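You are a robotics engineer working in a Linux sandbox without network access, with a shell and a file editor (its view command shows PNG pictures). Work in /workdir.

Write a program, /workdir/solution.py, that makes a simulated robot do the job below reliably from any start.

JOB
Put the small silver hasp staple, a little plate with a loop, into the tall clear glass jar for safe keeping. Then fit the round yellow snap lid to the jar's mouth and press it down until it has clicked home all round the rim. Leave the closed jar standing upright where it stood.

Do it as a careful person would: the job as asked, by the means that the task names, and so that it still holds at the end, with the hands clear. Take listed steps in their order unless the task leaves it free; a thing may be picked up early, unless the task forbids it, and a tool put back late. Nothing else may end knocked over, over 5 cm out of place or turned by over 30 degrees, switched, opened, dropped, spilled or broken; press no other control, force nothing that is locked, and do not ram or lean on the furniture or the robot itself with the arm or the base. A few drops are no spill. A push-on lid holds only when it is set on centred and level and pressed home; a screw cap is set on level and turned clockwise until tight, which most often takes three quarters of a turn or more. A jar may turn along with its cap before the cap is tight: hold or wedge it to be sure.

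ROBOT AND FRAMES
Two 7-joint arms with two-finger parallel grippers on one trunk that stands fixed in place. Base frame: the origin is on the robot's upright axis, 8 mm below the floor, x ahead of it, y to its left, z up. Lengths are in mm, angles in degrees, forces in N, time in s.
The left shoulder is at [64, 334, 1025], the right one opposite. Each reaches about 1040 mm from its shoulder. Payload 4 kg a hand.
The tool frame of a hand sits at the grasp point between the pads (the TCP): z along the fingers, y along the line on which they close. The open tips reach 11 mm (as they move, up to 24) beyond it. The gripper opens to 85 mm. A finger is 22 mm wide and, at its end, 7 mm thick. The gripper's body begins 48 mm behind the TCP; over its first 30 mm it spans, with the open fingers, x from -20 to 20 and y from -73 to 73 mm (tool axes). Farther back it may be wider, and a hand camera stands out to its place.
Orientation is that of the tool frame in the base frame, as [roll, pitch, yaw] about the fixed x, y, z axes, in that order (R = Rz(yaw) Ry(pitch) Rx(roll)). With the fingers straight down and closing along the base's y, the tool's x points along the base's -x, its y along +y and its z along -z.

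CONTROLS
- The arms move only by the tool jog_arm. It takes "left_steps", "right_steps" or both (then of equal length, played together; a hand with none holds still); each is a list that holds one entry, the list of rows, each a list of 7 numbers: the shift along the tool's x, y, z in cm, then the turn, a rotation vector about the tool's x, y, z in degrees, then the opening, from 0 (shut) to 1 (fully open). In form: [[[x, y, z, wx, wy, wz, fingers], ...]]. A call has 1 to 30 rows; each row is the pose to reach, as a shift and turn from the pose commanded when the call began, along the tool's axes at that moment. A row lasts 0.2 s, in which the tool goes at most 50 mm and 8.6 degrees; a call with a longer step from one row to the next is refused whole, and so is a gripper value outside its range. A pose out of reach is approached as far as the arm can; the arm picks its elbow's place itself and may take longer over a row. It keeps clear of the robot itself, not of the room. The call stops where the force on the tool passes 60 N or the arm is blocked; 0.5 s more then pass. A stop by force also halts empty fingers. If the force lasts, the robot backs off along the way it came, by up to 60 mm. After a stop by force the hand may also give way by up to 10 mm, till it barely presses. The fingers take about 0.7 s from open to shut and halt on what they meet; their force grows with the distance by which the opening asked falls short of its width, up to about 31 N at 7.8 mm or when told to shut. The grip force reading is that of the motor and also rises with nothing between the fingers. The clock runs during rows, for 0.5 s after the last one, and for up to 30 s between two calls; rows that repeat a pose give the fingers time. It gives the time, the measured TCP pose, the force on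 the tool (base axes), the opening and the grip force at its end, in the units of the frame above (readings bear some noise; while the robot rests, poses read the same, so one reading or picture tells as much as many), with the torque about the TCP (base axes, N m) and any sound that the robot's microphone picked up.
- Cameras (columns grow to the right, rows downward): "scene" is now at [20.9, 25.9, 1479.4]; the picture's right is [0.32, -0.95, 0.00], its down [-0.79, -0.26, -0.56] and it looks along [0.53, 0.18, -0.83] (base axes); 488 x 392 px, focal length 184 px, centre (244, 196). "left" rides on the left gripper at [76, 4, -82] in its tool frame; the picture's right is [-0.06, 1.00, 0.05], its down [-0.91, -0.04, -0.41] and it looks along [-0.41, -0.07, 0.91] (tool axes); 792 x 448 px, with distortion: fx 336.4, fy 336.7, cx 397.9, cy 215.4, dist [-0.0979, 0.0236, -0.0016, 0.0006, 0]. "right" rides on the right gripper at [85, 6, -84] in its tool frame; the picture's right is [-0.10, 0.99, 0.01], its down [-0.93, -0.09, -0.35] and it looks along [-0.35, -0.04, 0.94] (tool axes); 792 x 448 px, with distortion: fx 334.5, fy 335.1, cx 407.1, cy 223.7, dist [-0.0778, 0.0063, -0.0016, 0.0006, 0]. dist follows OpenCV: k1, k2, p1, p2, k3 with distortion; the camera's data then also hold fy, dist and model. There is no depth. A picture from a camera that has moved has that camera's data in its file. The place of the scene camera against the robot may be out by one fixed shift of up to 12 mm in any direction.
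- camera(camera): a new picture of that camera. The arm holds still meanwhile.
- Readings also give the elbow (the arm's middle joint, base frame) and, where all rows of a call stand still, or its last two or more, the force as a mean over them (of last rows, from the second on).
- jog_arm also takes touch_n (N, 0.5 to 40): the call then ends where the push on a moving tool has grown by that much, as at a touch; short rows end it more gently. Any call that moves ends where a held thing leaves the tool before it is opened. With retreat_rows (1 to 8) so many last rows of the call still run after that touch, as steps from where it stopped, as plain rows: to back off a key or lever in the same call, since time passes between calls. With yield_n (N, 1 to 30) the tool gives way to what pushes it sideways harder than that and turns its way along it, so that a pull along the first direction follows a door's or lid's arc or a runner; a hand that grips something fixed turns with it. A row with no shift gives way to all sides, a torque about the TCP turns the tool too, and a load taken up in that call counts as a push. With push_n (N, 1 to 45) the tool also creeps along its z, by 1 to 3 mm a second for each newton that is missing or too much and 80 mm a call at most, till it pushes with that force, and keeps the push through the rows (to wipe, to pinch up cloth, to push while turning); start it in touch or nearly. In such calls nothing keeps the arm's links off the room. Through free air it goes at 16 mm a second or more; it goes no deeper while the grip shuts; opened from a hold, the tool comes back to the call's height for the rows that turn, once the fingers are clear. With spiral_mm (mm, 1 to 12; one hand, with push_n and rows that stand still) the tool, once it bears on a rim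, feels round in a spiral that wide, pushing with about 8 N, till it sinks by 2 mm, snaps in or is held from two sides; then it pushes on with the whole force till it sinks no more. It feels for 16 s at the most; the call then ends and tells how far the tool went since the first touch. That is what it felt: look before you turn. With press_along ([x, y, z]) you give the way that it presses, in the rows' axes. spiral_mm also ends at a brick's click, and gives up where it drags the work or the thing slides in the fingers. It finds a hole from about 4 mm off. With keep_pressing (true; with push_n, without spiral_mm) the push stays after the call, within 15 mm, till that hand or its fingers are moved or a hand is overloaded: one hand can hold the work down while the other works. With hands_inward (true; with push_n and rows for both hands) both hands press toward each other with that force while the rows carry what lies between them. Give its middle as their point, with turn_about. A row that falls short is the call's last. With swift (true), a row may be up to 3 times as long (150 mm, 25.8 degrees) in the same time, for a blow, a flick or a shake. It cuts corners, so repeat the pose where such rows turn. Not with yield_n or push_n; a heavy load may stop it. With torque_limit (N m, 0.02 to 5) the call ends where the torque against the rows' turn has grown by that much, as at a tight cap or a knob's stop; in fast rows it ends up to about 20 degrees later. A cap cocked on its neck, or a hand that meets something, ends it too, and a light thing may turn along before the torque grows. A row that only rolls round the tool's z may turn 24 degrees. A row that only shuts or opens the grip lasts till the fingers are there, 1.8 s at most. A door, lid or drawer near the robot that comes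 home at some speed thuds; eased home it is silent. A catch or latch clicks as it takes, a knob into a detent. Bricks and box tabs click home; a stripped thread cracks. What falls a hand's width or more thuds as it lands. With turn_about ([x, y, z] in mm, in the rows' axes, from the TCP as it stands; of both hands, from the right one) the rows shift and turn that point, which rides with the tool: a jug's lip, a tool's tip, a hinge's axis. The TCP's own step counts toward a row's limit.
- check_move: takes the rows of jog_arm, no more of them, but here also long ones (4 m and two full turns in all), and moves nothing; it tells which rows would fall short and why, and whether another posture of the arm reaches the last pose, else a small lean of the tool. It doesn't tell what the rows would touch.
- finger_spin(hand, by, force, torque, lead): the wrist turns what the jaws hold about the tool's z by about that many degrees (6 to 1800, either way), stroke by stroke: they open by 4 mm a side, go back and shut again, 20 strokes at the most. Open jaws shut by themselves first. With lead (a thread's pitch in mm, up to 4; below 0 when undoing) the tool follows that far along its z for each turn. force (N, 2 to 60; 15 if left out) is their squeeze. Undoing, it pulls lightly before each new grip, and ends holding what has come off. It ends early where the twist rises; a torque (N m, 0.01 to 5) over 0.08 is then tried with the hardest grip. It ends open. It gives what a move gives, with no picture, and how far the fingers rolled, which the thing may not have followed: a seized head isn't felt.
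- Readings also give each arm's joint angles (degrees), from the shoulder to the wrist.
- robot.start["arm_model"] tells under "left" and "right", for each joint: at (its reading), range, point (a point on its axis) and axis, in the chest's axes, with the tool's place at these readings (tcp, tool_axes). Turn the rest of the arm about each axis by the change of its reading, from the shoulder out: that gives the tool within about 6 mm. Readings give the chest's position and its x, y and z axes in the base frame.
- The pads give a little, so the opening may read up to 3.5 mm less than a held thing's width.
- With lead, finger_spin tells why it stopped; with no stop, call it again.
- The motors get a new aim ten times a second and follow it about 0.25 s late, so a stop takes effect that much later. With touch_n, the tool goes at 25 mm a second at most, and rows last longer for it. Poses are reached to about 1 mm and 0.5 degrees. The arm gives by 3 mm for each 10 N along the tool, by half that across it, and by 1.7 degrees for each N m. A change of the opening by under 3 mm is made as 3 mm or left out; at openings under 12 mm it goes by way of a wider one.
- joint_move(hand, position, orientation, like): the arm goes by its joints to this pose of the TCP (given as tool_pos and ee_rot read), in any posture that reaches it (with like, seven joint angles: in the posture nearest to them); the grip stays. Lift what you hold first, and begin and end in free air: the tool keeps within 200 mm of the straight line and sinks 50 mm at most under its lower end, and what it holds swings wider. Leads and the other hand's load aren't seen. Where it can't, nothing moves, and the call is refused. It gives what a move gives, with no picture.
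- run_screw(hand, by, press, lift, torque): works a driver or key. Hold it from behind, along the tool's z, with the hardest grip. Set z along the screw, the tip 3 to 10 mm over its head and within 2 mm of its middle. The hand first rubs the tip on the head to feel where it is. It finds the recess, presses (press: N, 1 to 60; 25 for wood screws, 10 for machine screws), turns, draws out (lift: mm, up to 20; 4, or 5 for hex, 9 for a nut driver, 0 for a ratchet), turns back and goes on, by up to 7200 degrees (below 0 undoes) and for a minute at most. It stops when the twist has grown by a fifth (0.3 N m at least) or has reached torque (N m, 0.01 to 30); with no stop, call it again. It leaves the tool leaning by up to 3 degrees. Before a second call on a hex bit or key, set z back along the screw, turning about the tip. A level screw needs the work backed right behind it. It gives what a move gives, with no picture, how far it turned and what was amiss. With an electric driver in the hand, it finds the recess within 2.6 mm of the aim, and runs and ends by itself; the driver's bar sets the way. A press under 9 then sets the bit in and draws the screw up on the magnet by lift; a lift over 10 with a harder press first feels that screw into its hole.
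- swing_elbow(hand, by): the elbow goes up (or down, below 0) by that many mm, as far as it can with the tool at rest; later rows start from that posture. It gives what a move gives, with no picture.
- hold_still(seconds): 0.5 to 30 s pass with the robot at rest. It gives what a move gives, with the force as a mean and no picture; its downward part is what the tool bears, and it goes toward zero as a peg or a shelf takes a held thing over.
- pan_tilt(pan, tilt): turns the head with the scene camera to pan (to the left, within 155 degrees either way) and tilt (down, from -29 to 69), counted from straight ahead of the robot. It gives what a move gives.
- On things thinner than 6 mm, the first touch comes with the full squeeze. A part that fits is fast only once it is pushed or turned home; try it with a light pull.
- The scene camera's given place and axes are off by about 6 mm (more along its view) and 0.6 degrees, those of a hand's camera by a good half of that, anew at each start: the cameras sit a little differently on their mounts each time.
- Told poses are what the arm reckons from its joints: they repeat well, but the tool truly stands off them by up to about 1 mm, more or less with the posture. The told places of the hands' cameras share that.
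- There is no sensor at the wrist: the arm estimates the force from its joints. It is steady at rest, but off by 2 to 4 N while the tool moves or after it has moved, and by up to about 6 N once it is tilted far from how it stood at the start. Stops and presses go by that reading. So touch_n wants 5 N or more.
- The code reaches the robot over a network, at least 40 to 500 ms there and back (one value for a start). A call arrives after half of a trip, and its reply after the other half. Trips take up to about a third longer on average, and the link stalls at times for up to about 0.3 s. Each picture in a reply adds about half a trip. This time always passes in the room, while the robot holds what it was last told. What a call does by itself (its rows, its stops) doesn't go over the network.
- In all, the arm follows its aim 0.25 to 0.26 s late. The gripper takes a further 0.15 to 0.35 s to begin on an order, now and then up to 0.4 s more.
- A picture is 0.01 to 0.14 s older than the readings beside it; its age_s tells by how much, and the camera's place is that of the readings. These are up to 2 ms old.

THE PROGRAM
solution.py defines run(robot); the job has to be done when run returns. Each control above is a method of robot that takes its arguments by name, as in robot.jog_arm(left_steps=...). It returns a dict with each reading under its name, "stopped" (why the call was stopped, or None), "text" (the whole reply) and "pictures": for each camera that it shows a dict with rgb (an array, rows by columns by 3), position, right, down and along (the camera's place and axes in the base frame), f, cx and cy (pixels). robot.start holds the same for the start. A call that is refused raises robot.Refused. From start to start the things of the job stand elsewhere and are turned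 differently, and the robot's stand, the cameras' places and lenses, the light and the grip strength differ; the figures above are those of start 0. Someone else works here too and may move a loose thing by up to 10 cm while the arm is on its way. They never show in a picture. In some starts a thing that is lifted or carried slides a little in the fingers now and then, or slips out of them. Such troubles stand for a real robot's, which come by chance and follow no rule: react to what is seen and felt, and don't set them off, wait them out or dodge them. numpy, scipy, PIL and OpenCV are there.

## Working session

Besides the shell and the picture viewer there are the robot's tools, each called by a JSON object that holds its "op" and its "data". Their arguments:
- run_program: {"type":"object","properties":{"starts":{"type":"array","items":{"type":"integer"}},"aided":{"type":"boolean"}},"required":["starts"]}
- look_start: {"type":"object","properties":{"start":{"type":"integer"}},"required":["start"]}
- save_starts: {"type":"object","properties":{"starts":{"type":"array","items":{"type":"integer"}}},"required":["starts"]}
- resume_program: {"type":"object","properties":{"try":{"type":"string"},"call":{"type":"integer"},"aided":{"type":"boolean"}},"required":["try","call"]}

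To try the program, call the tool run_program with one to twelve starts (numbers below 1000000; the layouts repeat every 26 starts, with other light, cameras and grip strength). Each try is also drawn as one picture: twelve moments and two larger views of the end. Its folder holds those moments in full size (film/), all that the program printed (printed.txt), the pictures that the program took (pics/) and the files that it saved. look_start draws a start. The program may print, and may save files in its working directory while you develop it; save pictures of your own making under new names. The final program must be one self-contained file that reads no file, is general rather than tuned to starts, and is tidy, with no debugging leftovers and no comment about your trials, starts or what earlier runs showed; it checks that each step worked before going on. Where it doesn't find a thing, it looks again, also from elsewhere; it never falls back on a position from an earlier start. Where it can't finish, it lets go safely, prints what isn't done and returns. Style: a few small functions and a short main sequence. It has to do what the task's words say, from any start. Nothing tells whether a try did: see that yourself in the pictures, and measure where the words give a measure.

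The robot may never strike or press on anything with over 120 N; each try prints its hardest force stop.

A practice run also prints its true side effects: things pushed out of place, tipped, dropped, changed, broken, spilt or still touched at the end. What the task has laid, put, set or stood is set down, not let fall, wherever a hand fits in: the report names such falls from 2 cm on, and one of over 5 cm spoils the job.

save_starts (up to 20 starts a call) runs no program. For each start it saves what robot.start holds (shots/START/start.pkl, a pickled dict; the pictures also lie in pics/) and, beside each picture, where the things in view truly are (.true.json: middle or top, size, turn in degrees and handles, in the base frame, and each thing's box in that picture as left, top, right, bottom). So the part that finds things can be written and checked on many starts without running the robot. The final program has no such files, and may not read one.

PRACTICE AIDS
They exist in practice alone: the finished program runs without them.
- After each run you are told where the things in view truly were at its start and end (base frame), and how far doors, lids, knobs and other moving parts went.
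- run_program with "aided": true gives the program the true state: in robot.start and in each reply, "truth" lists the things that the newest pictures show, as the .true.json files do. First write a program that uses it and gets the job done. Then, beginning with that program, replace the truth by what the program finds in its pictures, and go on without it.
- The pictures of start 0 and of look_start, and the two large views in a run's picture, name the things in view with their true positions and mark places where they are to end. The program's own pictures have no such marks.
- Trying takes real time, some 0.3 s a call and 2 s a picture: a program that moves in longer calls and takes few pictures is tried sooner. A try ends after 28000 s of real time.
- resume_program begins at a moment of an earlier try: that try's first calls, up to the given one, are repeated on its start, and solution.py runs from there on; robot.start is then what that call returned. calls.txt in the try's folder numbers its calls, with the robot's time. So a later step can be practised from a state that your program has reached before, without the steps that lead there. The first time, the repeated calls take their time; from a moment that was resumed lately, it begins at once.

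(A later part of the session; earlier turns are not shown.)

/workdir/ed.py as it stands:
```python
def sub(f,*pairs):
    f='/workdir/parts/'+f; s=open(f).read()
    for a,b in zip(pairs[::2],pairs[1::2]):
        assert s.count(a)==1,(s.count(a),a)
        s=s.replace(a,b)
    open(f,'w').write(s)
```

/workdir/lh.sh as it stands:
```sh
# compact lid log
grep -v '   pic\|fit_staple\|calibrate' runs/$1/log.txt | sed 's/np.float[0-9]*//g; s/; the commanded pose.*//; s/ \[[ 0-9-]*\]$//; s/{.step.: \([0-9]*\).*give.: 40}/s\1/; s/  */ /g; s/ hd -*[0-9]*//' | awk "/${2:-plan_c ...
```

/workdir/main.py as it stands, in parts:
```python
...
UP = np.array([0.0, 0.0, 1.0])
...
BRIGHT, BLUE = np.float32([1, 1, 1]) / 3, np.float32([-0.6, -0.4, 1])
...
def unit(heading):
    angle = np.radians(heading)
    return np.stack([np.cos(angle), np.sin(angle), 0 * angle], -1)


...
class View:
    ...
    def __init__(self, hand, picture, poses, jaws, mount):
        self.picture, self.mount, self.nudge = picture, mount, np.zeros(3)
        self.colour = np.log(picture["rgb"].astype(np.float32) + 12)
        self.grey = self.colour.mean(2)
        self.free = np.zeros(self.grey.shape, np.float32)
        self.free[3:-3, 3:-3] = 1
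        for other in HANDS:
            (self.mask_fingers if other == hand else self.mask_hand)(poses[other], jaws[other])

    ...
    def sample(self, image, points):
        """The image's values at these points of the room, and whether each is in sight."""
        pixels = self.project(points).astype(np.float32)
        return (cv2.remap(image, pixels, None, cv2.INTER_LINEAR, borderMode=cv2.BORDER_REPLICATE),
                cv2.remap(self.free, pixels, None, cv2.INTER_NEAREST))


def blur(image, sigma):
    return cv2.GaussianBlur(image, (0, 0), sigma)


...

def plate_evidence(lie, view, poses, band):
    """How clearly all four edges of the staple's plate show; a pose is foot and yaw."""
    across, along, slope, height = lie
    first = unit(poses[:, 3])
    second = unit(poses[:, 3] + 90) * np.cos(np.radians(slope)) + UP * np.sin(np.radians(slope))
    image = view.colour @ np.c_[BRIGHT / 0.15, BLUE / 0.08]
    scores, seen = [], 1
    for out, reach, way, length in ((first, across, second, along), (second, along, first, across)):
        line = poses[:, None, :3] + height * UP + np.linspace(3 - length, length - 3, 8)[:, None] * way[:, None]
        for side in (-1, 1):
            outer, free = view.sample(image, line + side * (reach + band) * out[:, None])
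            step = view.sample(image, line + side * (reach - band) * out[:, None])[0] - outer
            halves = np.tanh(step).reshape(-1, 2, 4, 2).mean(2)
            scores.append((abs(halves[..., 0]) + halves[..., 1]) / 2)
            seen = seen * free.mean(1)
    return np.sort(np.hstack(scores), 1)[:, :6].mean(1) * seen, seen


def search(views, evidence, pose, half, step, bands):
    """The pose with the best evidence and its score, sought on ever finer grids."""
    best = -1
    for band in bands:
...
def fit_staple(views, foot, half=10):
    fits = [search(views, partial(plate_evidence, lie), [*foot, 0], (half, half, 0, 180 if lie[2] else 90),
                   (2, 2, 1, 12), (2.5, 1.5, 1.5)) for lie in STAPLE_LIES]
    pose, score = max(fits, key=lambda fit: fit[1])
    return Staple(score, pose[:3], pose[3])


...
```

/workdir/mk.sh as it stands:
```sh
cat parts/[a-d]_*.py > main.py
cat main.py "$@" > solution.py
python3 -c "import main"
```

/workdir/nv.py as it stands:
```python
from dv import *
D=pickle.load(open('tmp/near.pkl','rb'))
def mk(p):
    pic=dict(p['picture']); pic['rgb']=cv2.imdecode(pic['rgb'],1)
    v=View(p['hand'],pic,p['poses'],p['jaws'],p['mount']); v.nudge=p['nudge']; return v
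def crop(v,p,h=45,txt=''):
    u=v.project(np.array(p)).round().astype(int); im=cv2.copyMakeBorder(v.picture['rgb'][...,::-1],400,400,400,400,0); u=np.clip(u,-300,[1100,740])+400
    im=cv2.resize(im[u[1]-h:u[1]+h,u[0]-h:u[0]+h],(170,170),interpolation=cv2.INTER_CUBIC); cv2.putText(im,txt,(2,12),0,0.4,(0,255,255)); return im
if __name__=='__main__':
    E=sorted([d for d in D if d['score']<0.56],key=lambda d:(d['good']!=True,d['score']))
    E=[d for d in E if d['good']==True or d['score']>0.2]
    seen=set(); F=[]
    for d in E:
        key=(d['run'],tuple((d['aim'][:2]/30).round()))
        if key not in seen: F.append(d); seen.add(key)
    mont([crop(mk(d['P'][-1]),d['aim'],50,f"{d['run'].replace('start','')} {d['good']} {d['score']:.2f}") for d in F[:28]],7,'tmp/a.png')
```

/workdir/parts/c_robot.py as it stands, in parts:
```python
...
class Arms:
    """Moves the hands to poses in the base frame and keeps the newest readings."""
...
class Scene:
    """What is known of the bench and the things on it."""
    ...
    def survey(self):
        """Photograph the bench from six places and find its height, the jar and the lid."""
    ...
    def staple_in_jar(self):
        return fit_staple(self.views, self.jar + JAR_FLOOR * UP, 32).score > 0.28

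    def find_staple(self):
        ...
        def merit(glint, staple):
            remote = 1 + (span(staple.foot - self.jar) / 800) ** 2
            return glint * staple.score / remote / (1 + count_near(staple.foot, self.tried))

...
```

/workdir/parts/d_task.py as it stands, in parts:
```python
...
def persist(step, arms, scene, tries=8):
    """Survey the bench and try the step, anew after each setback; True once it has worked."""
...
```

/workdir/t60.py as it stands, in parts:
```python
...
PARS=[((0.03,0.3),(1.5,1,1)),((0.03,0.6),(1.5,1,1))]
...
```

```bash
cd /workdir && cat parts/d_task.py; cat parts/z_dev.py e13.py
```

```text
# ---------------------------------------------------------------- carrying with both hands

def both_round(foot, headings, gap, grip=FIRM_GRIP):
    return {hand: rim_pose(foot, heading, gap, grip) for hand, heading in zip(HANDS, headings)}


class Hold:
    """The lid, or the equally wide jar, squeezed between the four fingertips of both hands."""

    def __init__(self, arms, headings, grip):
        self.arms, self.headings, self.grip = arms, headings, grip
        self.squeeze, self.trim, self.idle = 8.0, 0.0, 0.0

    def across(self):
        return unit(self.headings.mean() + 90)

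    def pressure(self):
        return (self.arms.force("left") - self.arms.force("right")) @ self.across() / 2

    def feel(self):
        """The thing's foot, from the circle through the fingertips; also evens out the next move's hold."""
        corners = np.vstack([self.arms.corners(hand, 1) for hand in HANDS])
        middle = corners.mean(0)
        flat = (corners - middle)[:, :2]
        middle[:2] += np.linalg.lstsq(np.c_[2 * flat, np.ones(4)], (flat ** 2).sum(1), rcond=None)[0][:2]
        if abs(span(corners - middle).mean() - LID_RADIUS) > 2.8:
            raise Setback("nothing is between the hands")
        lacking = RIM_FORCE - (self.pressure() - self.idle)
        if abs(lacking) > 1.5:
            self.squeeze = np.clip(self.squeeze + 0.6 * lacking, 7, 20)
        self.trim += 0.35 * (corners[2:, 2].mean() - corners[:2, 2].mean())
        return middle - RIM_HEIGHT * UP

    def move(self, foot, step):
        for _ in range(3):
            inward = self.trim * UP - self.squeeze * self.across()
            goals = {hand: rim_pose(foot + SIDE[hand] * inward, heading, 0, self.grip)
                     for hand, heading in zip(HANDS, self.headings)}
            arrived = self.arms.move(goals, step=step, rest=2, give=40)
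            felt = self.feel()
            if arrived:
                return felt
        raise Setback("the hands are held up")

    def take(self, foot):
        self.arms.move(both_round(foot, self.headings, 0.6, self.grip), jaws=self.grip[1], step=4, rest=2)
        self.idle = self.pressure()
        for lift in (0, 0, 20):
            self.move(foot + lift * UP, 4)

    def carry(self, start, end, headings, height):
        """Lift the thing from one foot to a height and bring it over another."""
        way = np.linspace(np.r_[start[:2], height], np.r_[end[:2], height], 3)
        for foot, self.headings in zip(way, np.linspace(self.headings, headings, 3)):
            self.move(foot, 15)

    def lower(self, foot):
        """Centre the thing exactly above a foot, then go down to it slowly."""
        aim = above = foot + 22 * UP
        for _ in range(5):
            miss = above - self.move(aim, 5)
            if span(miss) < 0.4:
                break
            aim = aim + miss
        return self.move(aim + foot - above, 2)

    def ease(self, back=0, down=0):
        """Take the squeeze off: aim each hand, fully open, this far back and down from where it is."""
        goals = {hand: (self.arms.pose(hand)[0] - back * unit(heading) - down * UP, attitude(heading, self.grip[0]))
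                 for hand, heading in zip(HANDS, self.headings)}
        self.arms.back_off(goals, jaws=JAWS_OPEN, step=5, rest=2, give=40)

    def strip_off(self):
        """Slide the fingers down the side of what was set down, until it no longer wedges them apart."""
        self.ease()
        for down in (14, 24, 34):
            self.ease(4, down)
            if max(map(self.arms.opening, HANDS)) < JAWS_OPEN + 0.5:
                break


def shift_jar(arms, scene, place):
    """Take the jar by its wall and set it down at another place."""
    (first, last), wall = plan_carry(scene, scene.jar, place), 100 * UP
    scene.jar_home = scene.jar if scene.jar_home is None else scene.jar_home
    arms.go(both_round(scene.jar + (CARRY_HEIGHT + 25) * UP, first, RIM_GAP))
    arms.go(both_round(scene.jar + wall, first, RIM_GAP), step=8, touch_n=7)
    hold = Hold(arms, first, FIRM_GRIP)
    try:
        hold.take(scene.jar + wall)
        hold.carry(scene.jar, place, last, scene.bench + wall[2] + 17)
        hold.lower(place + wall - 5 * UP)
    finally:
        hold.strip_off()
        hold.ease(RIM_GAP)
    arms.rise(scene.overhead())
    scene.survey()
    if span(scene.jar - place) > 8:
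        raise Setback("the jar does not stand where it was set")


# ---------------------------------------------------------------- the staple

def get_at(arms, scene, staple):
    """The hand and attitude for the staple; where the jar bars the way, it is first set aside."""
    with suppress(Setback):
        return plan_pinch(staple, scene.jar, scene.lid)
    shift_jar(arms, scene, plan_room(scene, staple))
    return plan_pinch(staple, scene.jar, scene.lid)


def pick_staple(arms, scene):
    """Look closely at the staple, feel for the bench beside it and pinch its loop."""
    staple = scene.find_staple()
    scene.tried.append(staple.foot)
    hand, turn = get_at(arms, scene, staple)
    lean = abs(turn[2, 1])

    def above(height):
        return {hand: pose_with(PINCH_POINT, staple.foot + height * UP, turn)}

    arms.go(stance(ASIDE) | above(TRAVEL_HEIGHT), jaws=PINCH_JAWS)
    scene.check_jar(scene.look())
    arms.go(above(60), step=10, touch_n=10)
    staple = fit_staple(scene.look([hand]), staple.foot)
    if staple.score < 0.38:
        raise scene.missing("staple")
    arms.go(above(30), step=10, touch_n=8)
    arms.move(above(-8), step=2, touch_n=6)
    floor = arms.corners(hand, -1)[:, 2].min() - 7 * lean + 0.3
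    if abs(floor - scene.bench) > min(7, 2.5 + scene.bench_error):
        raise Setback("the fingers did not come down on the bench beside the staple")
    scene.bench, scene.bench_error = floor, 0.4
    arms.move(arms.shifted([hand], (6 - 10 * lean) * UP))
    arms.move(arms.shifted([hand], 0), jaws=0, rest=2)
    if not arms.pinches(hand):
        raise Setback("the fingers shut on nothing")
    scene.staple_grip, scene.tried = arms.aim[hand], scene.tried[:-1]
    arms.rise(scene.overhead())
    if not arms.pinches(hand):
        raise Setback("the staple has slipped from the fingers")


def lower_into_jar(arms, scene, hand):
    """Reach as deep into the jar as the hand fits, and let the staple go there."""
    heading = bearing(scene.jar - SHOULDER[hand])
    overs = [pose_with(PINCH_POINT, scene.jar + TRAVEL_HEIGHT * UP + ahead * unit(heading), attitude(heading, pitch))
             for pitch, ahead in ((80, 7), (72, 12), (65, 15), (58, 18), (51, 18), (45, 18))]
    position, turn = next((pose for pose in overs if can_reach(hand, pose)), overs[-1])
    depth = next(d for d in count(60) if clearance((position - d * UP, turn), 16, scene.jar, JAR_HEIGHT) < 3)
    arms.go(stance(ASIDE) | {hand: (position, turn)}, step=20)
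    scene.check_jar(scene.look())
    arms.go(arms.shifted([hand], -depth * UP), step=5, touch_n=7)
    scene.check_jar(scene.look())
    if not arms.pinches(hand):
        raise Setback("the staple has slipped from the fingers")
    arms.heard = ""
    arms.move(arms.shifted([hand], 0), jaws=arms.opening(hand) + 14, rest=4)
    if "thud" not in arms.heard:
        raise Setback("the staple was not heard to land")


def put_staple_back(arms, scene):
    for hand in filter(arms.pinches, HANDS):
        position, turn = scene.staple_grip
        arms.move(stance(ASIDE) | {hand: (position + TRAVEL_HEIGHT * UP, turn)})
        arms.move({hand: (position, turn)}, step=10, touch_n=8)
        arms.move(arms.shifted([hand], 0), jaws=PINCH_JAWS)
        arms.rise(scene.overhead())


def stow_staple(arms, scene):
    if not any(map(arms.pinches, HANDS)):
        if scene.staple_in_jar():
            return
        pick_staple(arms, scene)
    lower_into_jar(arms, scene, next(filter(arms.pinches, HANDS)))


# ---------------------------------------------------------------- the lid

def slide_lid(arms, scene):
    """Push the lid over the bench with the shut fingers, to where both hands can take it."""
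    start, end, hand, turn = plan_slide(scene)
    way, across = unit(bearing(end - start) + np.array([0, 90]))
    leading_edge = turn @ (np.sign(way @ turn) * [16, 7, 0])

    def above(spot, height):
        return {hand: pose_with(PINCH_POINT, spot + height * UP - (leading_edge @ across) * across, turn)}

    arms.go(stance(ASIDE) | above(start, TRAVEL_HEIGHT), jaws=0)
    arms.go(above(start, 20), step=10, touch_n=8)
    arms.go(above(end, 20), step=8, touch_n=10)
    arms.go(above(end - 8 * way, 20))
    arms.rise(scene.overhead())
    scene.survey()


def reach_round_lid(arms, scene):
    """Bring the fingertips down beside the lid's rim, looking on the way; return its foot and if it is upturned."""
    headings = plan_carry(scene, scene.lid, scene.jar)[0]
    arms.go(both_round(np.r_[scene.lid[:2], scene.bench + CARRY_HEIGHT + 25], headings, RIM_GAP))
    views = scene.look()
    scene.check_jar(views)
    foot = spot_lid(views, scene.lid, (10, 10, 0))
    arms.go(both_round(foot + 2 * UP, headings, RIM_GAP), step=8, touch_n=10)
    views = scene.look()
    foot = spot_lid(views, foot)
    return foot, all(seal_shows(view, foot) for view in views)


@contextmanager
def lid_over_jar(arms, scene, foot, grip=FIRM_GRIP):
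    """Hold the lid above the jar; let go afterwards, or on a setback first put it back where it lay."""
    (first, last), height = plan_carry(scene, scene.lid, scene.jar), scene.bench + CARRY_HEIGHT
    hold = Hold(arms, first, grip)
    try:
        hold.take(foot)
        hold.carry(foot, scene.jar, last, height)
        yield hold
    except Setback:
        hold.carry(hold.feel(), foot, first, height)
        hold.move(foot, 8)
        hold.strip_off()
        raise
    finally:
        hold.ease()
        hold.ease(RIM_GAP)


def turn_lid_over(arms, scene, foot):
    """Lay an upturned lid on the jar's rim, pinch the part that juts out, roll it over and lay it back."""
    low_grip = np.r_[foot[:2], max(foot[2] - 3, scene.bench - 6)]
    with lid_over_jar(arms, scene, low_grip, LOOSE_GRIP) as hold:
        hold.lower(scene.perch() - 8 * UP)
    arms.rise(scene.overhead())

    def at(back, lift, roll):
        place = scene.perch() + (LID_HEIGHT / 2 + lift) * UP - (LID_RADIUS / 2 + back) * unit(TURN_HEADING)
        return {"right": pose_with([0, 0, tip_reach(LID_HEIGHT)], place, attitude(TURN_HEADING, 0, roll))}

    arms.move(stance(ASIDE))
    arms.unfold(at(90, 90, 30))
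    for done, (*pose, jaws) in enumerate(TURN_STEPS):
        if not arms.move(at(*pose), jaws=jaws, step=8, rest=2):
            for *pose, jaws in reversed(TURN_STEPS[:done]):
                arms.move(at(*pose), jaws=jaws, step=8, rest=2)
            raise Setback("the lid could not be turned over")


def set_lid_on(arms, scene, foot):
    """Lower the lid into the jar's mouth; where it rides on the rim, try again close by."""
    with lid_over_jar(arms, scene, np.r_[foot[:2], max(foot[2], scene.bench)]) as hold:
        slid = 0
        for aside in (0, *3.5 * unit(np.arange(0, 360, 60)), 0):
            felt = hold.lower(scene.seat() + aside - (7 + slid) * UP)
            seen = spot_lid(scene.look(), felt)
            slid, proud = seen[2] - felt[2], seen[2] - scene.seat()[2]
            if proud < SEAT_PLAY:
                break
        if not -4.5 < proud < 7:
            raise Setback("the lid does not sink into the jar's mouth")
        hold.strip_off()


def press_lid(arms, foot, headings):
    """Press with four fingertips spaced round the lid, harder and harder until it has snapped."""
    tips = np.array([-11, 0, tip_reach(PRESS_JAWS)])
    spots = {hand: foot + LID_HEIGHT * UP + SIDE[hand] * PRESS_OFFSET * unit(headings.mean() + 90) for hand in HANDS}

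    def above(height):
        return {hand: pose_with(tips, spots[hand] + height * UP, attitude(heading, PRESS_PITCH))
                for hand, heading in zip(HANDS, headings)}

    def load():
        return sum(arms.force(hand)[2] for hand in HANDS)

    arms.rise(foot[2] + 75)
    arms.go(above(30), jaws=PRESS_JAWS, step=20)
    arms.go(above(5), step=5, rest=2)
    idle = load()
    for _ in range(16):
        drift = {hand: (arms.corners(hand, -1).mean(0) - spots[hand]) * [1, 1, 0] for hand in HANDS}
        arms.move({hand: (position - 4.5 * UP - drift[hand], turn) for hand, (position, turn) in arms.aim.items()},
                  step=3, rest=2, give=80)
        if load() - idle > PRESS_FORCES["snap" not in arms.heard]:
            break
    arms.back_off(above(18), step=4)
    arms.rise(foot[2] + 75)
    if "snap" not in arms.heard:
        raise Setback("the lid did not snap")


def fit_lid(arms, scene):
    if not scene.lid_on_jar() and widest(rim_grips(scene.lid, scene.jar)) < 147:
        slide_lid(arms, scene)
    foot, upturned = reach_round_lid(arms, scene)
    if upturned:
        turn_lid_over(arms, scene, foot)
        raise Setback("the lid lay upside down and had to be turned over")
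    set_lid_on(arms, scene, foot)
    scene.check_lid_seated()


def close_jar(arms, scene):
    if not scene.lid_seated():
        fit_lid(arms, scene)
    press_lid(arms, scene.lid, plan_carry(scene, scene.lid, scene.jar)[1])
    scene.check_lid_seated()


# ---------------------------------------------------------------- the job

def persist(step, arms, scene, tries=8):
    """Survey the bench and try the step, anew after each setback; True once it has worked."""
    for _ in range(tries):
        try:
            scene.survey()
            step(arms, scene)
            return True
        except (Setback, arms.robot.Refused) as setback:
            print(f"{step.__name__}: {setback}")
        finally:
            arms.rise(scene.overhead())
    return False


def return_jar(arms, scene):
    shift_jar(arms, scene, scene.jar_home)


def run(robot):
    arms = Arms(robot)
    scene = Scene(arms)
    if not persist(stow_staple, arms, scene):
        put_staple_back(arms, scene)
        print("Not done: the staple is not in the jar, and the lid is not on.")
    elif scene.jar_home is not None and not persist(return_jar, arms, scene):
        print("Not done: the staple is in the jar, but the jar is not back in its place, and the lid is not on.")
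    elif not persist(close_jar, arms, scene):
        print("Not done: the staple is in the jar, but the lid is not pressed home.")
    else:
        print("Done: the staple is in the jar and the lid has snapped home.")
    arms.move(stance(ASIDE))


# ======== dev logging
import pickle as _pk, inspect as _in
np.set_printoptions(precision=2, suppress=True, linewidth=220)
_LOG=open('log.txt','w'); _PICS=[]; _T={}
def _log(*a): print(*a,file=_LOG,flush=True)
def _who(): return '/'.join(f.function for f in _in.stack()[2:5] if not f.function.startswith(('_','<','go','persist','run')))
def _truth(rep):
    for t in rep.get('truth') or []:
        if t['name'] in ('lid','glass storage jar','hasp staple'):
            v=(t['centre'],t['tilt'],t['yaw'])
            if _T.get(t['name'])!=v: _T[t['name']]=v; _log('      TRUTH',t['name'],*v)
_move=Arms.move
def _m(self,goals,*a,**kw):
    ok=_move(self,goals,*a,**kw); r=self.reading
    _log(r['clock'],_who(),a or kw,ok,r['stopped'] or '',[l for l in r['text'].splitlines() if l.startswith('heard')] or '')
    for h in goals: _log('     ',h[0],self.pose(h)[0],'err',(self.pose(h)[0]-goals[h][0]).round(1),'hd',round(bearing(goals[h][1][:,2])),'F',r[h+'_wrist_force'],'op',r[h+'_opening'],np.round(r[h+'_joint angles']).astype(int))
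    return ok
Arms.move=_m
def _look(self,hands=HANDS):
    poses={h:self.arms.pose(h) for h in HANDS}; jaws={h:self.arms.opening(h) for h in HANDS}; out=[]
    for h in hands:
        rep=self.arms.robot.camera(camera=h); _truth(rep); v=View(h,rep['pictures'][h],poses,jaws,self.mounts[h]); out.append(v)
        p=dict(rep['pictures'][h]); p['rgb']=cv2.imencode('.png',p['rgb'])[1]
        _PICS.append(dict(hand=h,picture=p,poses=poses,jaws=jaws,mount=v.mount,nudge=v.nudge,who=_who(),truth=dict(_T),bench=self.bench,jar=self.jar)); _log('   pic',len(_PICS)-1,h)
    return out
Scene.look=_look
def _wrap(name,fmt=lambda r:r):
    f=globals()[name]
    def _g(*a,**k):
        r=f(*a,**k); _log('  ',name,_who(),fmt(r)); return r
    globals()[name]=_g
for _n in ('calibrate','fit_staple','plan_carry','plan_room'): _wrap(_n)
_wrap('plan_slide',lambda r:r[:3])
_wrap('plan_reach',lambda r:(r[0],round(bearing(r[1][:,2])),r[1][2]))
_wrap('metal_glints',lambda r:np.array([g for g,p in r])*100)
_search=search
def search(views,ev,*a):
    r=_search(views,ev,*a)
    if hasattr(ev,'__name__'): _log('   search',ev.__name__,_who(),r[0],round(r[1],2))
    return r
_cj=Scene.check_jar
def _c(self,views):
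    _log('   check_jar',np.sum([jar_evidence(v,self.jar[None],3) for v in views],0)[:,0]); _cj(self,views)
Scene.check_jar=_c
_feel=Hold.feel
def _f(self):
    r=_feel(self); _log('   felt',r,'R',round(span(np.vstack([self.arms.corners(h,1) for h in HANDS])-r).mean(),1),'squeeze',round(self.squeeze,1),'pressure',round(self.pressure()-self.idle,1),'idle',round(self.idle,1),'trim',round(self.trim,1)); return r
Hold.feel=_f
_run=run
def run(robot):
    try: _run(robot)
    finally: _pk.dump(_PICS,open('views.pkl','wb'))
def _run(robot):
    arms = Arms(robot); scene = Scene(arms)
    scene.bench, scene.bench_error = 781, 0.4
    print(persist(close_jar, arms, scene, 3))
```

```bash
cd /workdir && cp -r parts parts_bak7 && cat > t61.py <<'E'
from t60 import *
import t60
PARS[:]=[((0.03,0.3),(1.5,1,1)),((0.03,0.3),(2,1.2,1)),((0.03,0.3),(1.5,1.2,1)),((0.03,0.15),(1.5,1,1)),((0.03,0.15),(2,1.2,1))]
if __name__=='__main__':
    cv2.setNumThreads(1); G=np.array([d['good']==True for d in D])
    with Pool(2) as P: N=np.array(P.map(near,range(len(D))))
    for k,a in enumerate(PARS):
        print(a,'\nnear true',np.sort(N[G,k,0])[:8],'false',np.sort(N[~G,k,0])[-8:],'err',np.sort(N[G,k,1])[-8:], np.median(N[G,k,1]))
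        print([(D[i]['run']) for i in np.where(G)[0][np.argsort(-N[G,k,1])[:3]]],[(D[i]['run']) for i in np.where(G)[0][np.argsort(N[G,k,0])[:2]]])
E
time python3 t61.py
```

```text
((0.03, 0.3), (1.5, 1, 1)) 
near true [0.19 0.35 0.4  0.42 0.46 0.48 0.49 0.51] false [0.   0.   0.   0.02 0.06 0.08 0.09 0.22] err [2.16 2.27 2.46 2.54 4.56 4.94 6.33 7.44] 0.9191211578617379
['017_start11', '050_start129', '022_start25'] ['017_start11', '022_start0']
((0.03, 0.3), (2, 1.2, 1)) 
near true [0.09 0.35 0.37 0.4  0.46 0.46 0.48 0.51] false [0.02 0.02 0.02 0.03 0.04 0.04 0.1  0.22] err [2.27 2.46 2.54 4.02 4.27 4.65 4.94 6.52] 0.9191211578617379
['017_start11', '022_start25', '016_start25'] ['017_start11', '022_start0']
((0.03, 0.3), (1.5, 1.2, 1)) 
near true [0.19 0.35 0.4  0.42 0.46 0.46 0.48 0.51] false [0.   0.   0.02 0.02 0.06 0.08 0.09 0.22] err [2.16 2.27 2.46 2.54 4.65 4.94 6.33 7.44] 0.9191211578617379
['017_start11', '050_start129', '022_start25'] ['017_start11', '022_start0']
((0.03, 0.15), (1.5, 1, 1)) 
near true [0.19 0.28 0.33 0.4  0.41 0.42 0.44 0.45] false [0.   0.   0.   0.   0.   0.   0.09 0.18] err [2.12 2.44 2.46 2.54 4.56 4.94 6.33 7.44] 0.9191211578617379
['017_start11', '050_start129', '022_start25'] ['017_start11', '022_start0']
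((0.03, 0.15), (2, 1.2, 1)) 
near true [0.04 0.28 0.32 0.33 0.41 0.42 0.42 0.45] false [0.   0.   0.   0.   0.   0.02 0.1  0.18] err [2.44 2.46 2.54 2.87 4.02 4.27 4.78 4.94] 0.9191211578617379
['022_start25', '016_start25', '039_start77'] ['017_start11', '022_start0']
real	0m28.208s
user	0m50.757s
sys	0m1.515s
```

```bash
cd /workdir && python3 - <<'E'
from ed import sub
s=open('parts/b_vision.py').read()
a=s.index('def plate_evidence'); b=s.index('def search(')
new='''def plate_evidence(lie, view, poses, band):
    """How crisply all four edges of the staple's bluish plate show; a pose is foot and yaw."""
    across, along, slope, height = lie
    first = unit(poses[:, 3])
    second = unit(poses[:, 3] + 90) * np.cos(np.radians(slope)) + UP * np.sin(np.radians(slope))
    scores, seen = [], 1
    for out, reach, way, length in ((first, across, second, along), (second, along, first, across)):
        line = poses[:, None, :3] + height * UP + np.linspace(3 - length, length - 3, 8)[:, None] * way[:, None]
        for side in (-1, 1):
            square = [view.sample(view.sheen, line + (side * (reach + off) * out + on * way)[:, None])
                      for off, on in product((-band, band), repeat=2)]
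            (in1, in2, out1, out2), free = zip(*square)
            step = (in1 + in2 - out1 - out2) / 2
            power, ripple = (step ** 2).sum(2), ((in1 - in2) ** 2 + (out1 - out2) ** 2).sum(2)
            edge = (power - ripple) / (power + ripple + 0.03 ** 2) + 0.3 * np.tanh(step[..., 1] / 0.12)
            scores.append(edge.reshape(-1, 2, 4).mean(2))
            seen = seen * free[-1].mean(1)
    return np.sort(np.hstack(scores), 1)[:, :6].mean(1) * seen, seen


'''
open('parts/b_vision.py','w').write(s[:a]+new+s[b:])
sub('b_vision.py','''        self.grey = self.colour.mean(2)
''','''        self.grey, self.sheen = self.colour.mean(2), blur(self.colour @ np.c_[BRIGHT, 1.5 * BLUE], 0.8)
''','(2, 2, 1, 12), (2.5, 1.5, 1.5))','(2, 2, 1, 12), (1.5, 1, 1))')
sub('c_robot.py','32).score > 0.28','32).score > 0.2','return glint * staple.score / remote','return glint * max(staple.score, 0.01) / remote')
sub('d_task.py','staple.score < 0.38','staple.score < 0.15')
E
sh mk.sh parts/z_dev.py; awk 'length>120' main.py; cat runs/049_start129/calls.txt | sed -n 18,26p | cut -c1-150
```

```text
18 72.8 s camera
19 80.3 s jog_arm
20 80.5 s camera
21 84.0 s jog_arm
22 85.6 s jog_arm
23 93.0 s joint_move
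24 101.8 s joint_move
25 102.8 s jog_arm
26 103.0 s camera
```

{"op": "resume_program", "data": {"try": "049_start129", "call": 22, "aided": true}}

```text
start 129: the program ran to its end; ended at 614 s after 188 calls; force stops 0; side effects: none; picture: runs/053_start129/film.png
truly, at the start (base frame, mm): hasp staple middle [784.0, -13.0, 792.0], turned -166.0 degrees; glass storage jar middle [688.0, -102.0, 863.0], turned 80.0 degrees
truly, at the end (base frame, mm): hasp staple middle [666.0, -116.0, 797.0], turned 156.0 degrees; glass storage jar middle [688.0, -103.0, 863.0], turned 79.0 degrees; steel backing bar middle [894.0, 479.0, 794.0], turned -96.0 degrees; small tin middle [714.0, 713.0, 811.0], turned -96.0 degrees; lid middle [688.0, -103.0, 949.0], turned -101.0 degrees; spare bolt guide middle [936.0, -554.0, 786.0], turned -21.0 degrees; front bolt guide middle [959.0, -588.0, 830.0], slid to 41.4 (shut 29.0, open 85.0); rivet snap middle [892.0, -651.0, 796.0], turned 143.0 degrees; rivet middle [960.0, -440.0, 784.0], turned -91.0 degrees; spare bolt guide middle [965.0, -512.0, 787.0], turned 0.0 degrees; spare bolt guide middle [984.0, -577.0, 819.0], turned -17.0 degrees; sliding bolt middle [988.0, -633.0, 835.0], turned 163.0 degrees; ball-pein hammer middle [926.0, -487.0, 794.0], turned 33.0 degrees; sliding bolt middle [999.0, -625.0, 813.0], turned 92.0 degrees; rivet middle [1005.0, -478.0, 784.0], turned 51.0 degrees; rear bolt guide middle [999.0, -561.0, 790.0], slid to -72.1 (shut -85.0, open -21.0)
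truly, parts that move: front bolt guide slides from 29 (shut) to 85 (open) mm: 41.4 at the start, 29 to 41.4 on the way, 41.4 at the end; rear bolt guide slides from -85 (shut) to -21 (open) mm: -72.1 at the start, -72.1 to -72.1 on the way, -72.1 at the end; hinge leaf turns from 0 (shut) to -180 (open) degrees: 0 at the start, 0 to 0 on the way, 0 at the end; hinge leaf turns from 0 (shut) to -180 (open) degrees: 0 at the start, 0 to 0 on the way, 0 at the end; hinge leaf turns from 0 (shut) to -180 (open) degrees: -86.6 at the start, -86.6 to -86.6 on the way, -86.6 at the end; hinge leaf turns from 0 (shut) to -180 (open) degrees: 0 at the start, 0 to 0 on the way, 0 at the end; hinge leaf turns from 0 (shut) to -180 (open) degrees: -19.1 at the start, -19.1 to -19.1 on the way, -19.1 at the end; hinge leaf turns from 0 (shut) to -180 (open) degrees: 0 at the start, 0 to 0 on the way, 0 at the end
Done: the staple is in the jar and the lid has snapped home.
```

View /workdir/runs/053_start129/film.png

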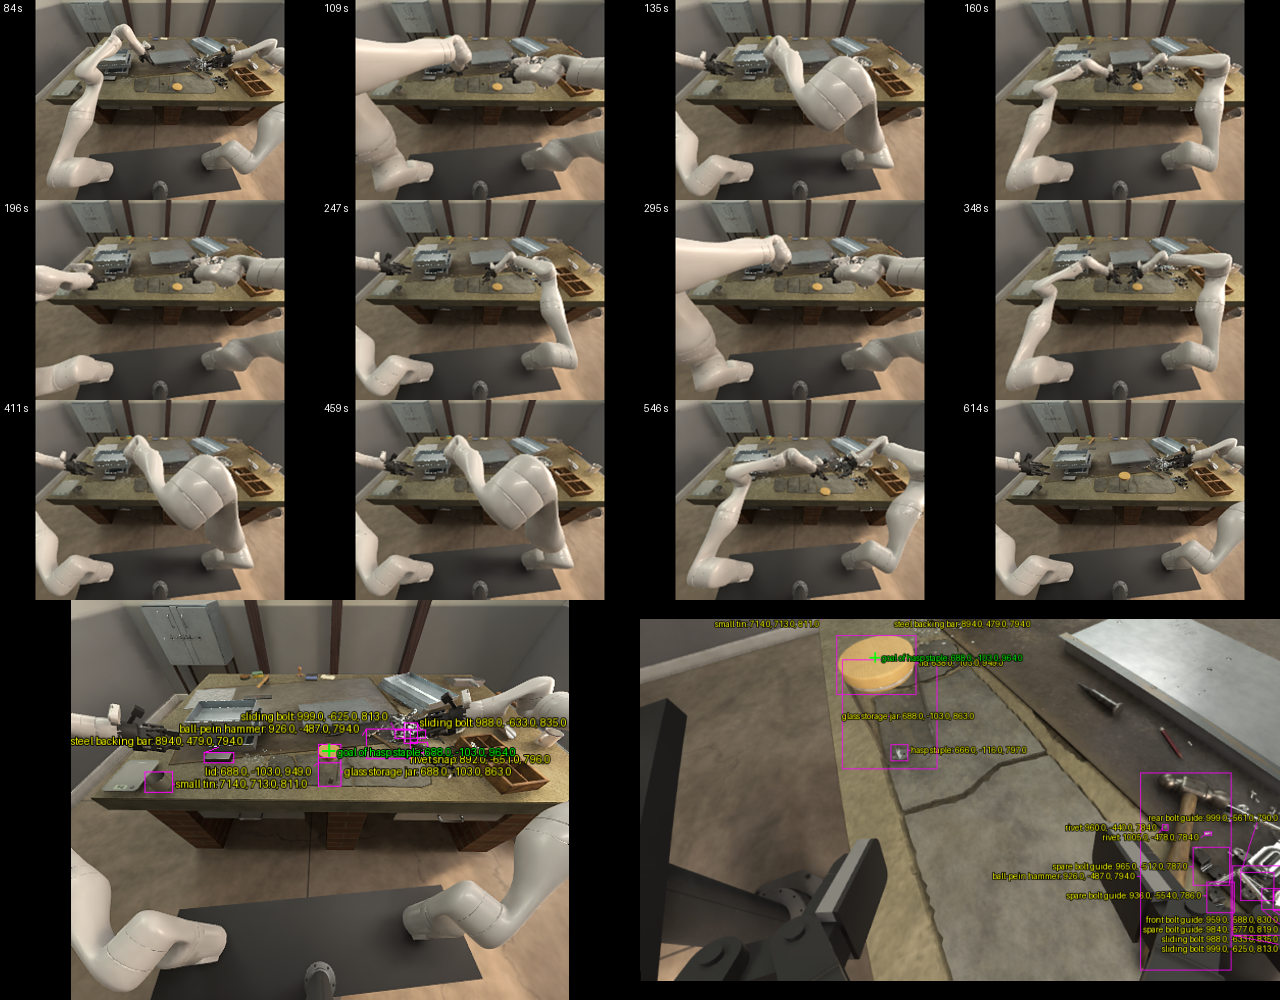

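```bash
cd /workdir && grep -n 'TRUTH\|plan_\|fit_staple pick\|fit_staple staple_in' runs/053_start129/log.txt | cut -c1-170 | head -40; cat runs/053_start129/printed.txt
```

```text
4:      TRUTH hasp staple [766.0, -101.0, 792.0] 0 -167.0
5:      TRUTH glass storage jar [688.0, -102.0, 863.0] 0 80.0
6:      TRUTH lid [696.0, -239.0, 794.0] 0 -101.0
24:   fit_staple staple_in_jar/stow_staple Staple(score=np.float32(-0.08856499), foot=array([718.44, -94.19, 787.68]), yaw=np.float64(15.0))
32:   plan_carry plan_room/get_at (array([-84,  84]), array([-84,  84]))
33:   plan_carry plan_room/get_at (array([-84,  84]), array([-84,  84]))
34:   plan_carry plan_room/get_at (array([-84,  84]), array([-84,  84]))
35:   plan_carry plan_room/get_at (array([-84,  84]), array([-84,  84]))
36:   plan_carry plan_room/get_at (array([-84,  84]), array([-84,  84]))
37:   plan_carry plan_room/get_at (array([-84,  84]), array([-84,  84]))
38:   plan_reach plan_pinch/plan_room ('left', -85, array([ 0.79, -0.26, -0.55]))
39:   plan_room get_at/pick_staple/stow_staple [ 658.44 -102.19  782.68]
40:   plan_carry shift_jar/get_at/pick_staple (array([-84,  84]), array([-84,  84]))
101:      TRUTH glass storage jar [659.0, -102.0, 863.0] 0 79.0
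119:   plan_reach plan_pinch/get_at/pick_staple ('right', 85, array([ 0.71, -0.  , -0.71]))
129:   fit_staple pick_staple/stow_staple Staple(score=np.float32(0.5295077), foot=array([ 765.5 , -101.5 ,  782.68]), yaw=np.float64(15.0))
146:      TRUTH hasp staple [663.0, -100.0, 1002.0] 35 111.0
152:      TRUTH hasp staple [662.0, -99.0, 913.0] 35 111.0
166:      TRUTH hasp staple [637.0, -115.0, 797.0] 0 156.0
184:   plan_carry shift_jar/return_jar (array([-84,  84]), array([-84,  84]))
245:      TRUTH hasp staple [667.0, -115.0, 797.0] 0 156.0
246:      TRUTH glass storage jar [689.0, -103.0, 863.0] 0 78.0
287:   plan_reach plan_slide/slide_lid ('right', 85, array([ 0.71, -0.  , -0.71]))
288:   plan_slide slide_lid/fit_lid/close_jar (array([ 750.57, -186.3 ,  782.  ]), array([ 679.16, -257.72,  782.  ]), 'right')
307:      TRUTH lid [629.0, -303.0, 794.0] 0 -102.0
325:   plan_carry reach_round_lid/fit_lid/close_jar (array([-75,  93]), array([-75,  93]))
339:   plan_carry lid_over_jar/set_lid_on (array([-75,  93]), array([-75,  93]))
379:      TRUTH lid [689.0, -103.0, 949.0] 0 -102.0
395:      TRUTH glass storage jar [688.0, -103.0, 863.0] 0 79.0
396:      TRUTH lid [688.0, -103.0, 949.0] 0 -101.0
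398:      TRUTH hasp staple [666.0, -116.0, 797.0] 0 156.0
401:   plan_carry close_jar (array([-84,  84]), array([-84,  84]))
Done: the staple is in the jar and the lid has snapped home.
```

```bash
cd /workdir && for r in 017_start5 037_start25; do echo $r; grep -m1 'TRUTH glass' runs/$r/log.txt; grep -m1 'TRUTH lid' runs/$r/log.txt;  grep 'calibrate' runs/$r/log.txt | tail -1; done; ls runs | tail -70 | tr '\n' ' '
```

```text
017_start5
      TRUTH glass storage jar [765.0, 258.0, 859.0] 0 -23.0
      TRUTH lid [745.0, -170.0, 789.0] 0 -90.0
   calibrate survey 776.9605936886165
037_start25
      TRUTH glass storage jar [688.0, -102.0, 863.0] 0 80.0
      TRUTH lid [627.0, -225.0, 794.0] 180 45.0
   calibrate survey 780.4887256758063
023_start49 023_start50 024_start44 025_start44 026_start42 027_start0 028_start10 029_start44 030_start42 031_start5 032_start5 033_start5 034_start5 035_start5 036_start25 037_start25 038_start25 039_start52 039_start53 039_start55 039_start57 039_start59 039_start60 039_start62 039_start64 039_start65 039_start77 040_start25 041_start1003 041_start2018 041_start3060 041_start4102 041_start5013 041_start54 041_start56 041_start58 041_start6017 041_start61 041_start71 041_start74 042_start1003 042_start4102 042_start61 042_start71 043_start61 044_start61 045_start61 046_start61 047_start1003 047_start4102 047_start61 047_start71 048_start31 048_start4102 048_start42 048_start44 048_start62 048_start74 049_start105 049_start111 049_start115 049_start116 049_start117 049_start127 049_start129 050_start117 050_start129 051_start129 052_start129 053_start129 
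```

```bash
cd /workdir && cat > e13.py <<'E'
def _run(robot):
    arms = Arms(robot); scene = Scene(arms)
    scene.survey()
    scene.bench, scene.bench_error = scene.bench + 1.5, 0.4
    print(persist(close_jar, arms, scene, 3))
E
sh mk.sh parts/z_dev.py e13.py
```

```text
(no output)
```

{"op": "resume_program", "data": {"try": "037_start25", "call": 132, "aided": true}}

```text
start 25: the program ran to its end; ended at 668 s after 88 calls; force stops 0; side effects: jar/cap on the floor; jar/cap was dropped, not set down; picture: runs/054_start25/film.png
truly, at the start (base frame, mm): hasp staple middle [784.0, -13.0, 792.0], turned -166.0 degrees; glass storage jar middle [688.0, -102.0, 863.0], turned 80.0 degrees
truly, at the end (base frame, mm): hasp staple middle [683.0, -97.0, 797.0], turned -122.0 degrees; glass storage jar middle [688.0, -102.0, 863.0], turned 80.0 degrees; steel backing bar middle [895.0, 479.0, 794.0], turned -96.0 degrees; old punched disc middle [854.0, 344.0, 782.0], turned -57.0 degrees; punched disc middle [851.0, 327.0, 782.0], turned -57.0 degrees; old punched disc middle [843.0, 314.0, 782.0], turned -27.0 degrees; old punched disc middle [870.0, 348.0, 782.0], turned -91.0 degrees; old punched disc middle [793.0, 266.0, 782.0], turned -45.0 degrees; old punched disc middle [861.0, 321.0, 782.0], turned 130.0 degrees; old punched disc middle [850.0, 305.0, 782.0], turned -54.0 degrees; punched disc middle [845.0, 295.0, 782.0], turned -65.0 degrees; punched disc middle [880.0, 334.0, 782.0], turned -84.0 degrees; old punched disc middle [862.0, 306.0, 782.0], turned -26.0 degrees; punched disc middle [844.0, 284.0, 782.0], turned -53.0 degrees; punched disc middle [890.0, 341.0, 782.0], turned -65.0 degrees;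 old punched disc middle [858.0, 294.0, 782.0], turned -13.0 degrees
truly, parts that move: hinge leaf turns from 0 (shut) to -180 (open) degrees: 0 at the start, 0 to 0 on the way, 0 at the end; front bolt guide slides from 29 (shut) to 85 (open) mm: 41.4 at the start, 29.2 to 84 on the way, 41.4 at the end; hinge leaf turns from 0 (shut) to -180 (open) degrees: -86.6 at the start, -86.6 to -86.6 on the way, -86.6 at the end; hinge leaf turns from 0 (shut) to -180 (open) degrees: -19.1 at the start, -19.1 to -19.1 on the way, -19.1 at the end; hinge leaf turns from 0 (shut) to -180 (open) degrees: 0 at the start, 0 to 0 on the way, 0 at the end; hinge leaf turns from 0 (shut) to -180 (open) degrees: 0 at the start, 0 to 0 on the way, 0 at the end; hinge leaf turns from 0 (shut) to -180 (open) degrees: 0 at the start, 0 to 0 on the way, 0 at the end; hinge leaf turns from 0 (shut) to -180 (open) degrees: 0 at the start, 0 to 0 on the way, 0 at the end
close_jar: nothing is between the hands
close_jar: nothing is between the hands
close_jar: the lid is not seen where it was sought
False
```

View /workdir/runs/054_start25/film.png

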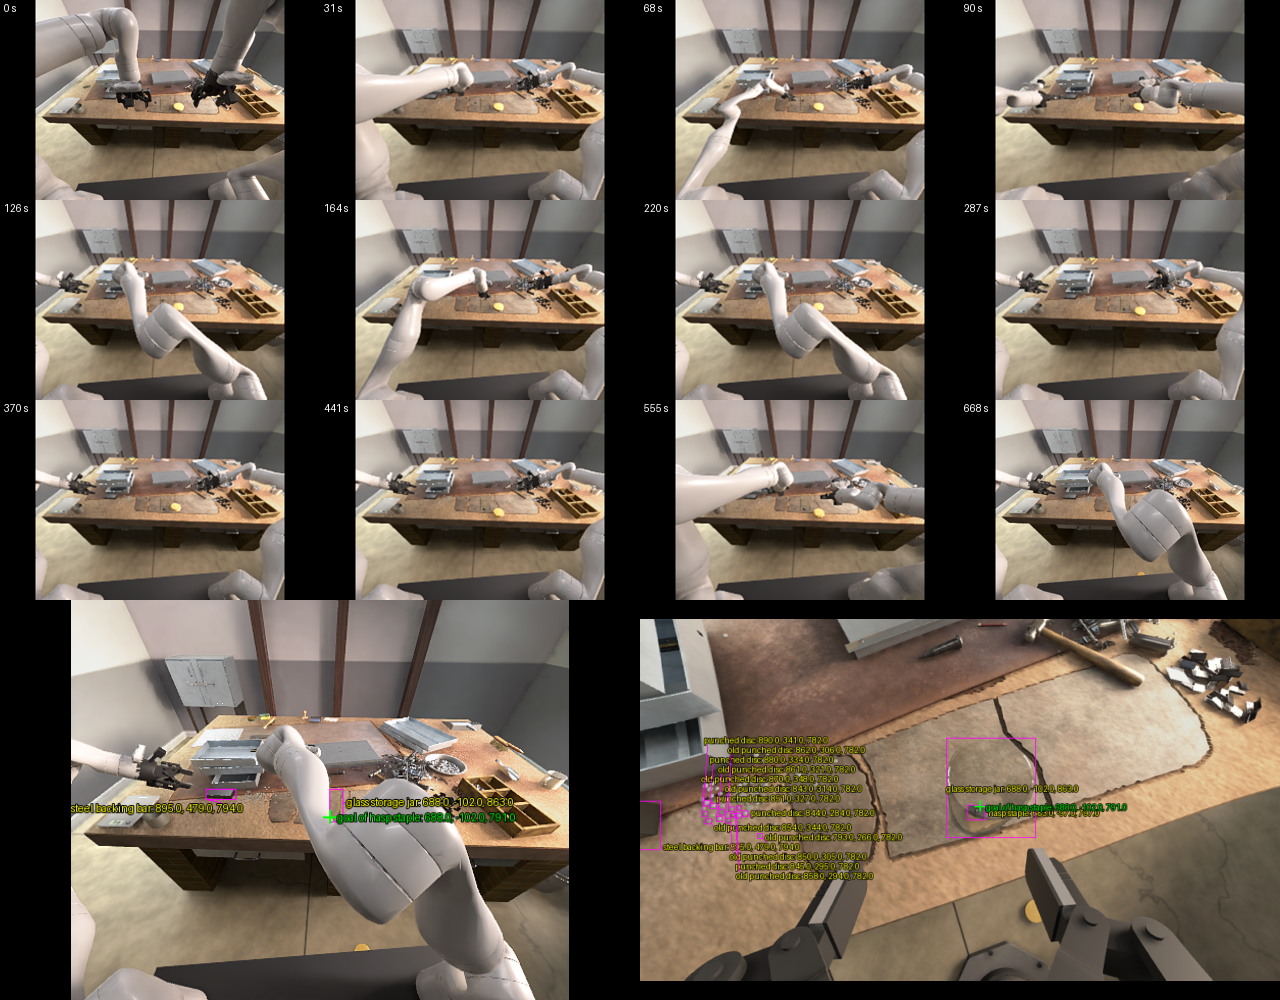

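```bash
cd /workdir && sh lh.sh 054_start25 plan_carry 60
```

```text
 plan_carry reach_round_lid/fit_lid/close_jar (array([-48, 111]), array([-54, 105]))
507.4 reach_round_lid/fit_lid {} True  | err [-0.4 -0.1 0.1] F [-0.5, -0.5, -1.3] op 85.1 | err [0.2 1.1 0.8] F [-1.0, 1.8, -0.7] op 85.1
 check_jar [1.11 1.25]
 search lid_evidence match_lid/spot_lid/reach_round_lid [ 625. -226.25 780.81] 0.59
517.4 reach_round_lid/fit_lid {'step': 8, 'touch_n': 10} True  | err [-0.1 -0. 0.4] F [-1.1, -0.7, 1.5] op 85.1 | err [-0.3 -0.1 0.4] F [-3.6, 0.5, 0.0] op 85.1
 search lid_evidence match_lid/spot_lid/reach_round_lid [ 625.31 -226.25 776.43] 0.73
 plan_carry lid_over_jar/turn_lid_over (array([-48, 111]), array([-54, 105]))
519.6 take/lid_over_jar {'jaws': 80, 'step': 4, 'rest': 2} True  | err [ 0.3 -0.3 0.9] F [-1.2, -0.3, 1.4] op 80.3 | err [-0.1 0.6 0.8] F [-1.9, 1.0, 1.8] op 80.3
521.2 move/take/lid_over_jar s4 True  | err [-2.3 3.3 0.5] F [-7.2, 7.6, 3.8] op 81.6 | err [ 3.1 -4.8 0.6] F [2.7, -5.9, -0.9] op 81.3 felt [ 625.41 -227.22 775.76] R 48.5 squeeze 11.0 pressure 9.1 idle -0.7 trim 0.0
522.9 move/take/lid_over_jar s4 True  | err [-3.1 4.3 0.6] F [-10.3, 10.9, 4.3] op 81.9 | err [ 4.4 -8.2 0.8] F [6.3, -9.3, 0.1] op 81.6 felt [ 625.78 -228.3 775.95] R 48.4 squeeze 11.0 pressure 13.7 idle -0.7 trim 0.0
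525.7 move/take/lid_over_jar s4 False stopped in row 8 (left hand): the held thing left the tool | err [-0.7 -0.4 -0.4] F [-0.9, -0.6, -0.4] op 85.1 | err [ 0.2 -0.3 0.8] F [-0.7, 1.0, -1.3] op 78.4
527.0 back_off/ease {'jaws': 85, 'step': 5, 'rest': 2, 'give': 40} True  | err [0.4 0.4 0.1] F [-1.0, -0.7, -0.8] op 85.1 | err [ 0.1 0.2 -0.1] F [-0.6, 1.1, -1.3] op 85.1
528.6 back_off/ease {'jaws': 85, 'step': 5, 'rest': 2, 'give': 40} True  | err [0.2 0.3 0.4] F [0.0, -1.2, -2.0] op 85.1 | err [0.1 0.4 0. ] F [-2.3, 3.5, -1.3] op 85.1
531.4 back_off/rise {'step': 20} True  | err [-0.2 -0. 0.5] F [-0.6, -1.5, -1.2] op 85.1 | err [ 0.5 -0.5 0.5] F [-1.8, 0.8, -2.0] op 85.1
 TRUTH hasp staple [683.0, -97.0, 797.0] 0 -122.0
 TRUTH glass storage jar [688.0, -102.0, 863.0] 0 80.0
 TRUTH lid [621.0, -225.0, 794.0] 180 35.0
 search jar_evidence survey [ 687.81 -101.56 780.67] 0.54
 search lid_evidence match_lid/survey [ 620.62 -225.94 780.67] 0.38
 search lid_evidence match_lid/survey [706.25 -98.12 944.92] 0.1
 plan_carry reach_round_lid/fit_lid/close_jar (array([-51, 111]), array([-57, 105]))
588.4 reach_round_lid/fit_lid {} True  | err [-0.2 -0.4 -0.5] F [-0.4, 0.1, 0.8] op 85.1 | err [-0.1 0.1 1.5] F [-2.7, 1.6, 0.2] op 85.1
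 check_jar [1.07 1.19]
 search lid_evidence match_lid/spot_lid/reach_round_lid [ 619.38 -226.56 780.67] 0.58
597.5 reach_round_lid/fit_lid {'step': 8, 'touch_n': 10} True  | err [-0.5 -0.2 -0.1] F [-0.5, -1.2, 1.6] op 85.1 | err [-0.1 0.4 -0. ] F [-1.0, 1.5, 0.7] op 85.1
 search lid_evidence match_lid/spot_lid/reach_round_lid [ 620. -226.25 775.99] 0.7
 plan_carry lid_over_jar/turn_lid_over (array([-51, 111]), array([-57, 105]))
599.8 take/lid_over_jar {'jaws': 80, 'step': 4, 'rest': 2} True  | err [-0.4 -0.6 1. ] F [0.6, 0.3, 2.5] op 80.3 | err [-0.4 -0.6 0.8] F [-2.5, -0.3, 0.0] op 80.3
601.4 move/take/lid_over_jar s4 True  | err [-1.8 3.6 0.5] F [-5.1, 7.4, 5.3] op 81.6 | err [ 3.1 -4.8 0.8] F [2.5, -5.2, -1.5] op 80.6 felt [ 620.44 -226.51 775.52] R 48.3 squeeze 11.7 pressure 7.9 idle -0.5 trim -0.0
603.2 move/take/lid_over_jar s4 True  | err [-2.5 5.2 0.6] F [-9.7, 11.6, 7.1] op 82.6 | err [ 5. -8.5 0.8] F [7.6, -9.4, -1.0] op 81.6 felt [ 621.07 -227.61 775.84] R 48.5 squeeze 11.7 pressure 13.9 idle -0.5 trim -0.1
605.9 move/take/lid_over_jar s4 True  | err [-3.2 3.8 -5.8] F [-7.2, 6.8, -2.8] op 80.6 | err [ 5.3 -6.8 1.6] F [6.7, -5.8, 2.6] op 83.2 felt [ 621.76 -229.35 793.02] R 47.9 squeeze 14.4 pressure 9.4 idle -0.5 trim 2.9
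609.7 move/carry/lid_over_jar s15 False stopped in row 14 (right hand): the held thing left the tool | err [ 0.5 -0. 0.1] F [0.0, -1.4, -0.6] op 78.4 | err [-0.1 -0. 0.1] F [-2.1, 3.2, -2.5] op 78.7
610.9 back_off/ease {'jaws': 85, 'step': 5, 'rest': 2, 'give': 40} True ['heard: thud'] | err [-0.1 -0.2 0.1] F [0.5, -1.8, -0.4] op 85.1 | err [ 0. 0.1 -0.1] F [-2.1, 4.0, -2.1] op 85.1
612.4 back_off/ease {'jaws': 85, 'step': 5, 'rest': 2, 'give': 40} True  | err [-0.1 0.3 -0.5] F [0.7, -1.3, -0.7] op 85.1 | err [-0.4 0.1 0.2] F [0.2, 1.6, 0.9] op 85.1
613.8 back_off/rise {'step': 20} True  | err [-0.3 0.5 -1.1] F [0.0, -0.3, -1.4] op 85.1 | err [0.4 0.2 0.4] F [-1.6, 0.0, -2.0] op 85.1
 search jar_evidence survey [ 687.81 -101.88 780.5 ] 0.67
 search lid_evidence match_lid/survey [ 909.06 -536.25 780.5 ] 0.29
 search lid_evidence match_lid/survey [ 704.06 -100. 946.94] 0.09
668.1 back_off/rise {'step': 20} True  | err [0. 0.3 0.1] F [0.2, -2.4, 0.0] op 85.1 | err [0.5 0. 0.2] F [-0.1, -0.6, -0.1] op 85.1
```

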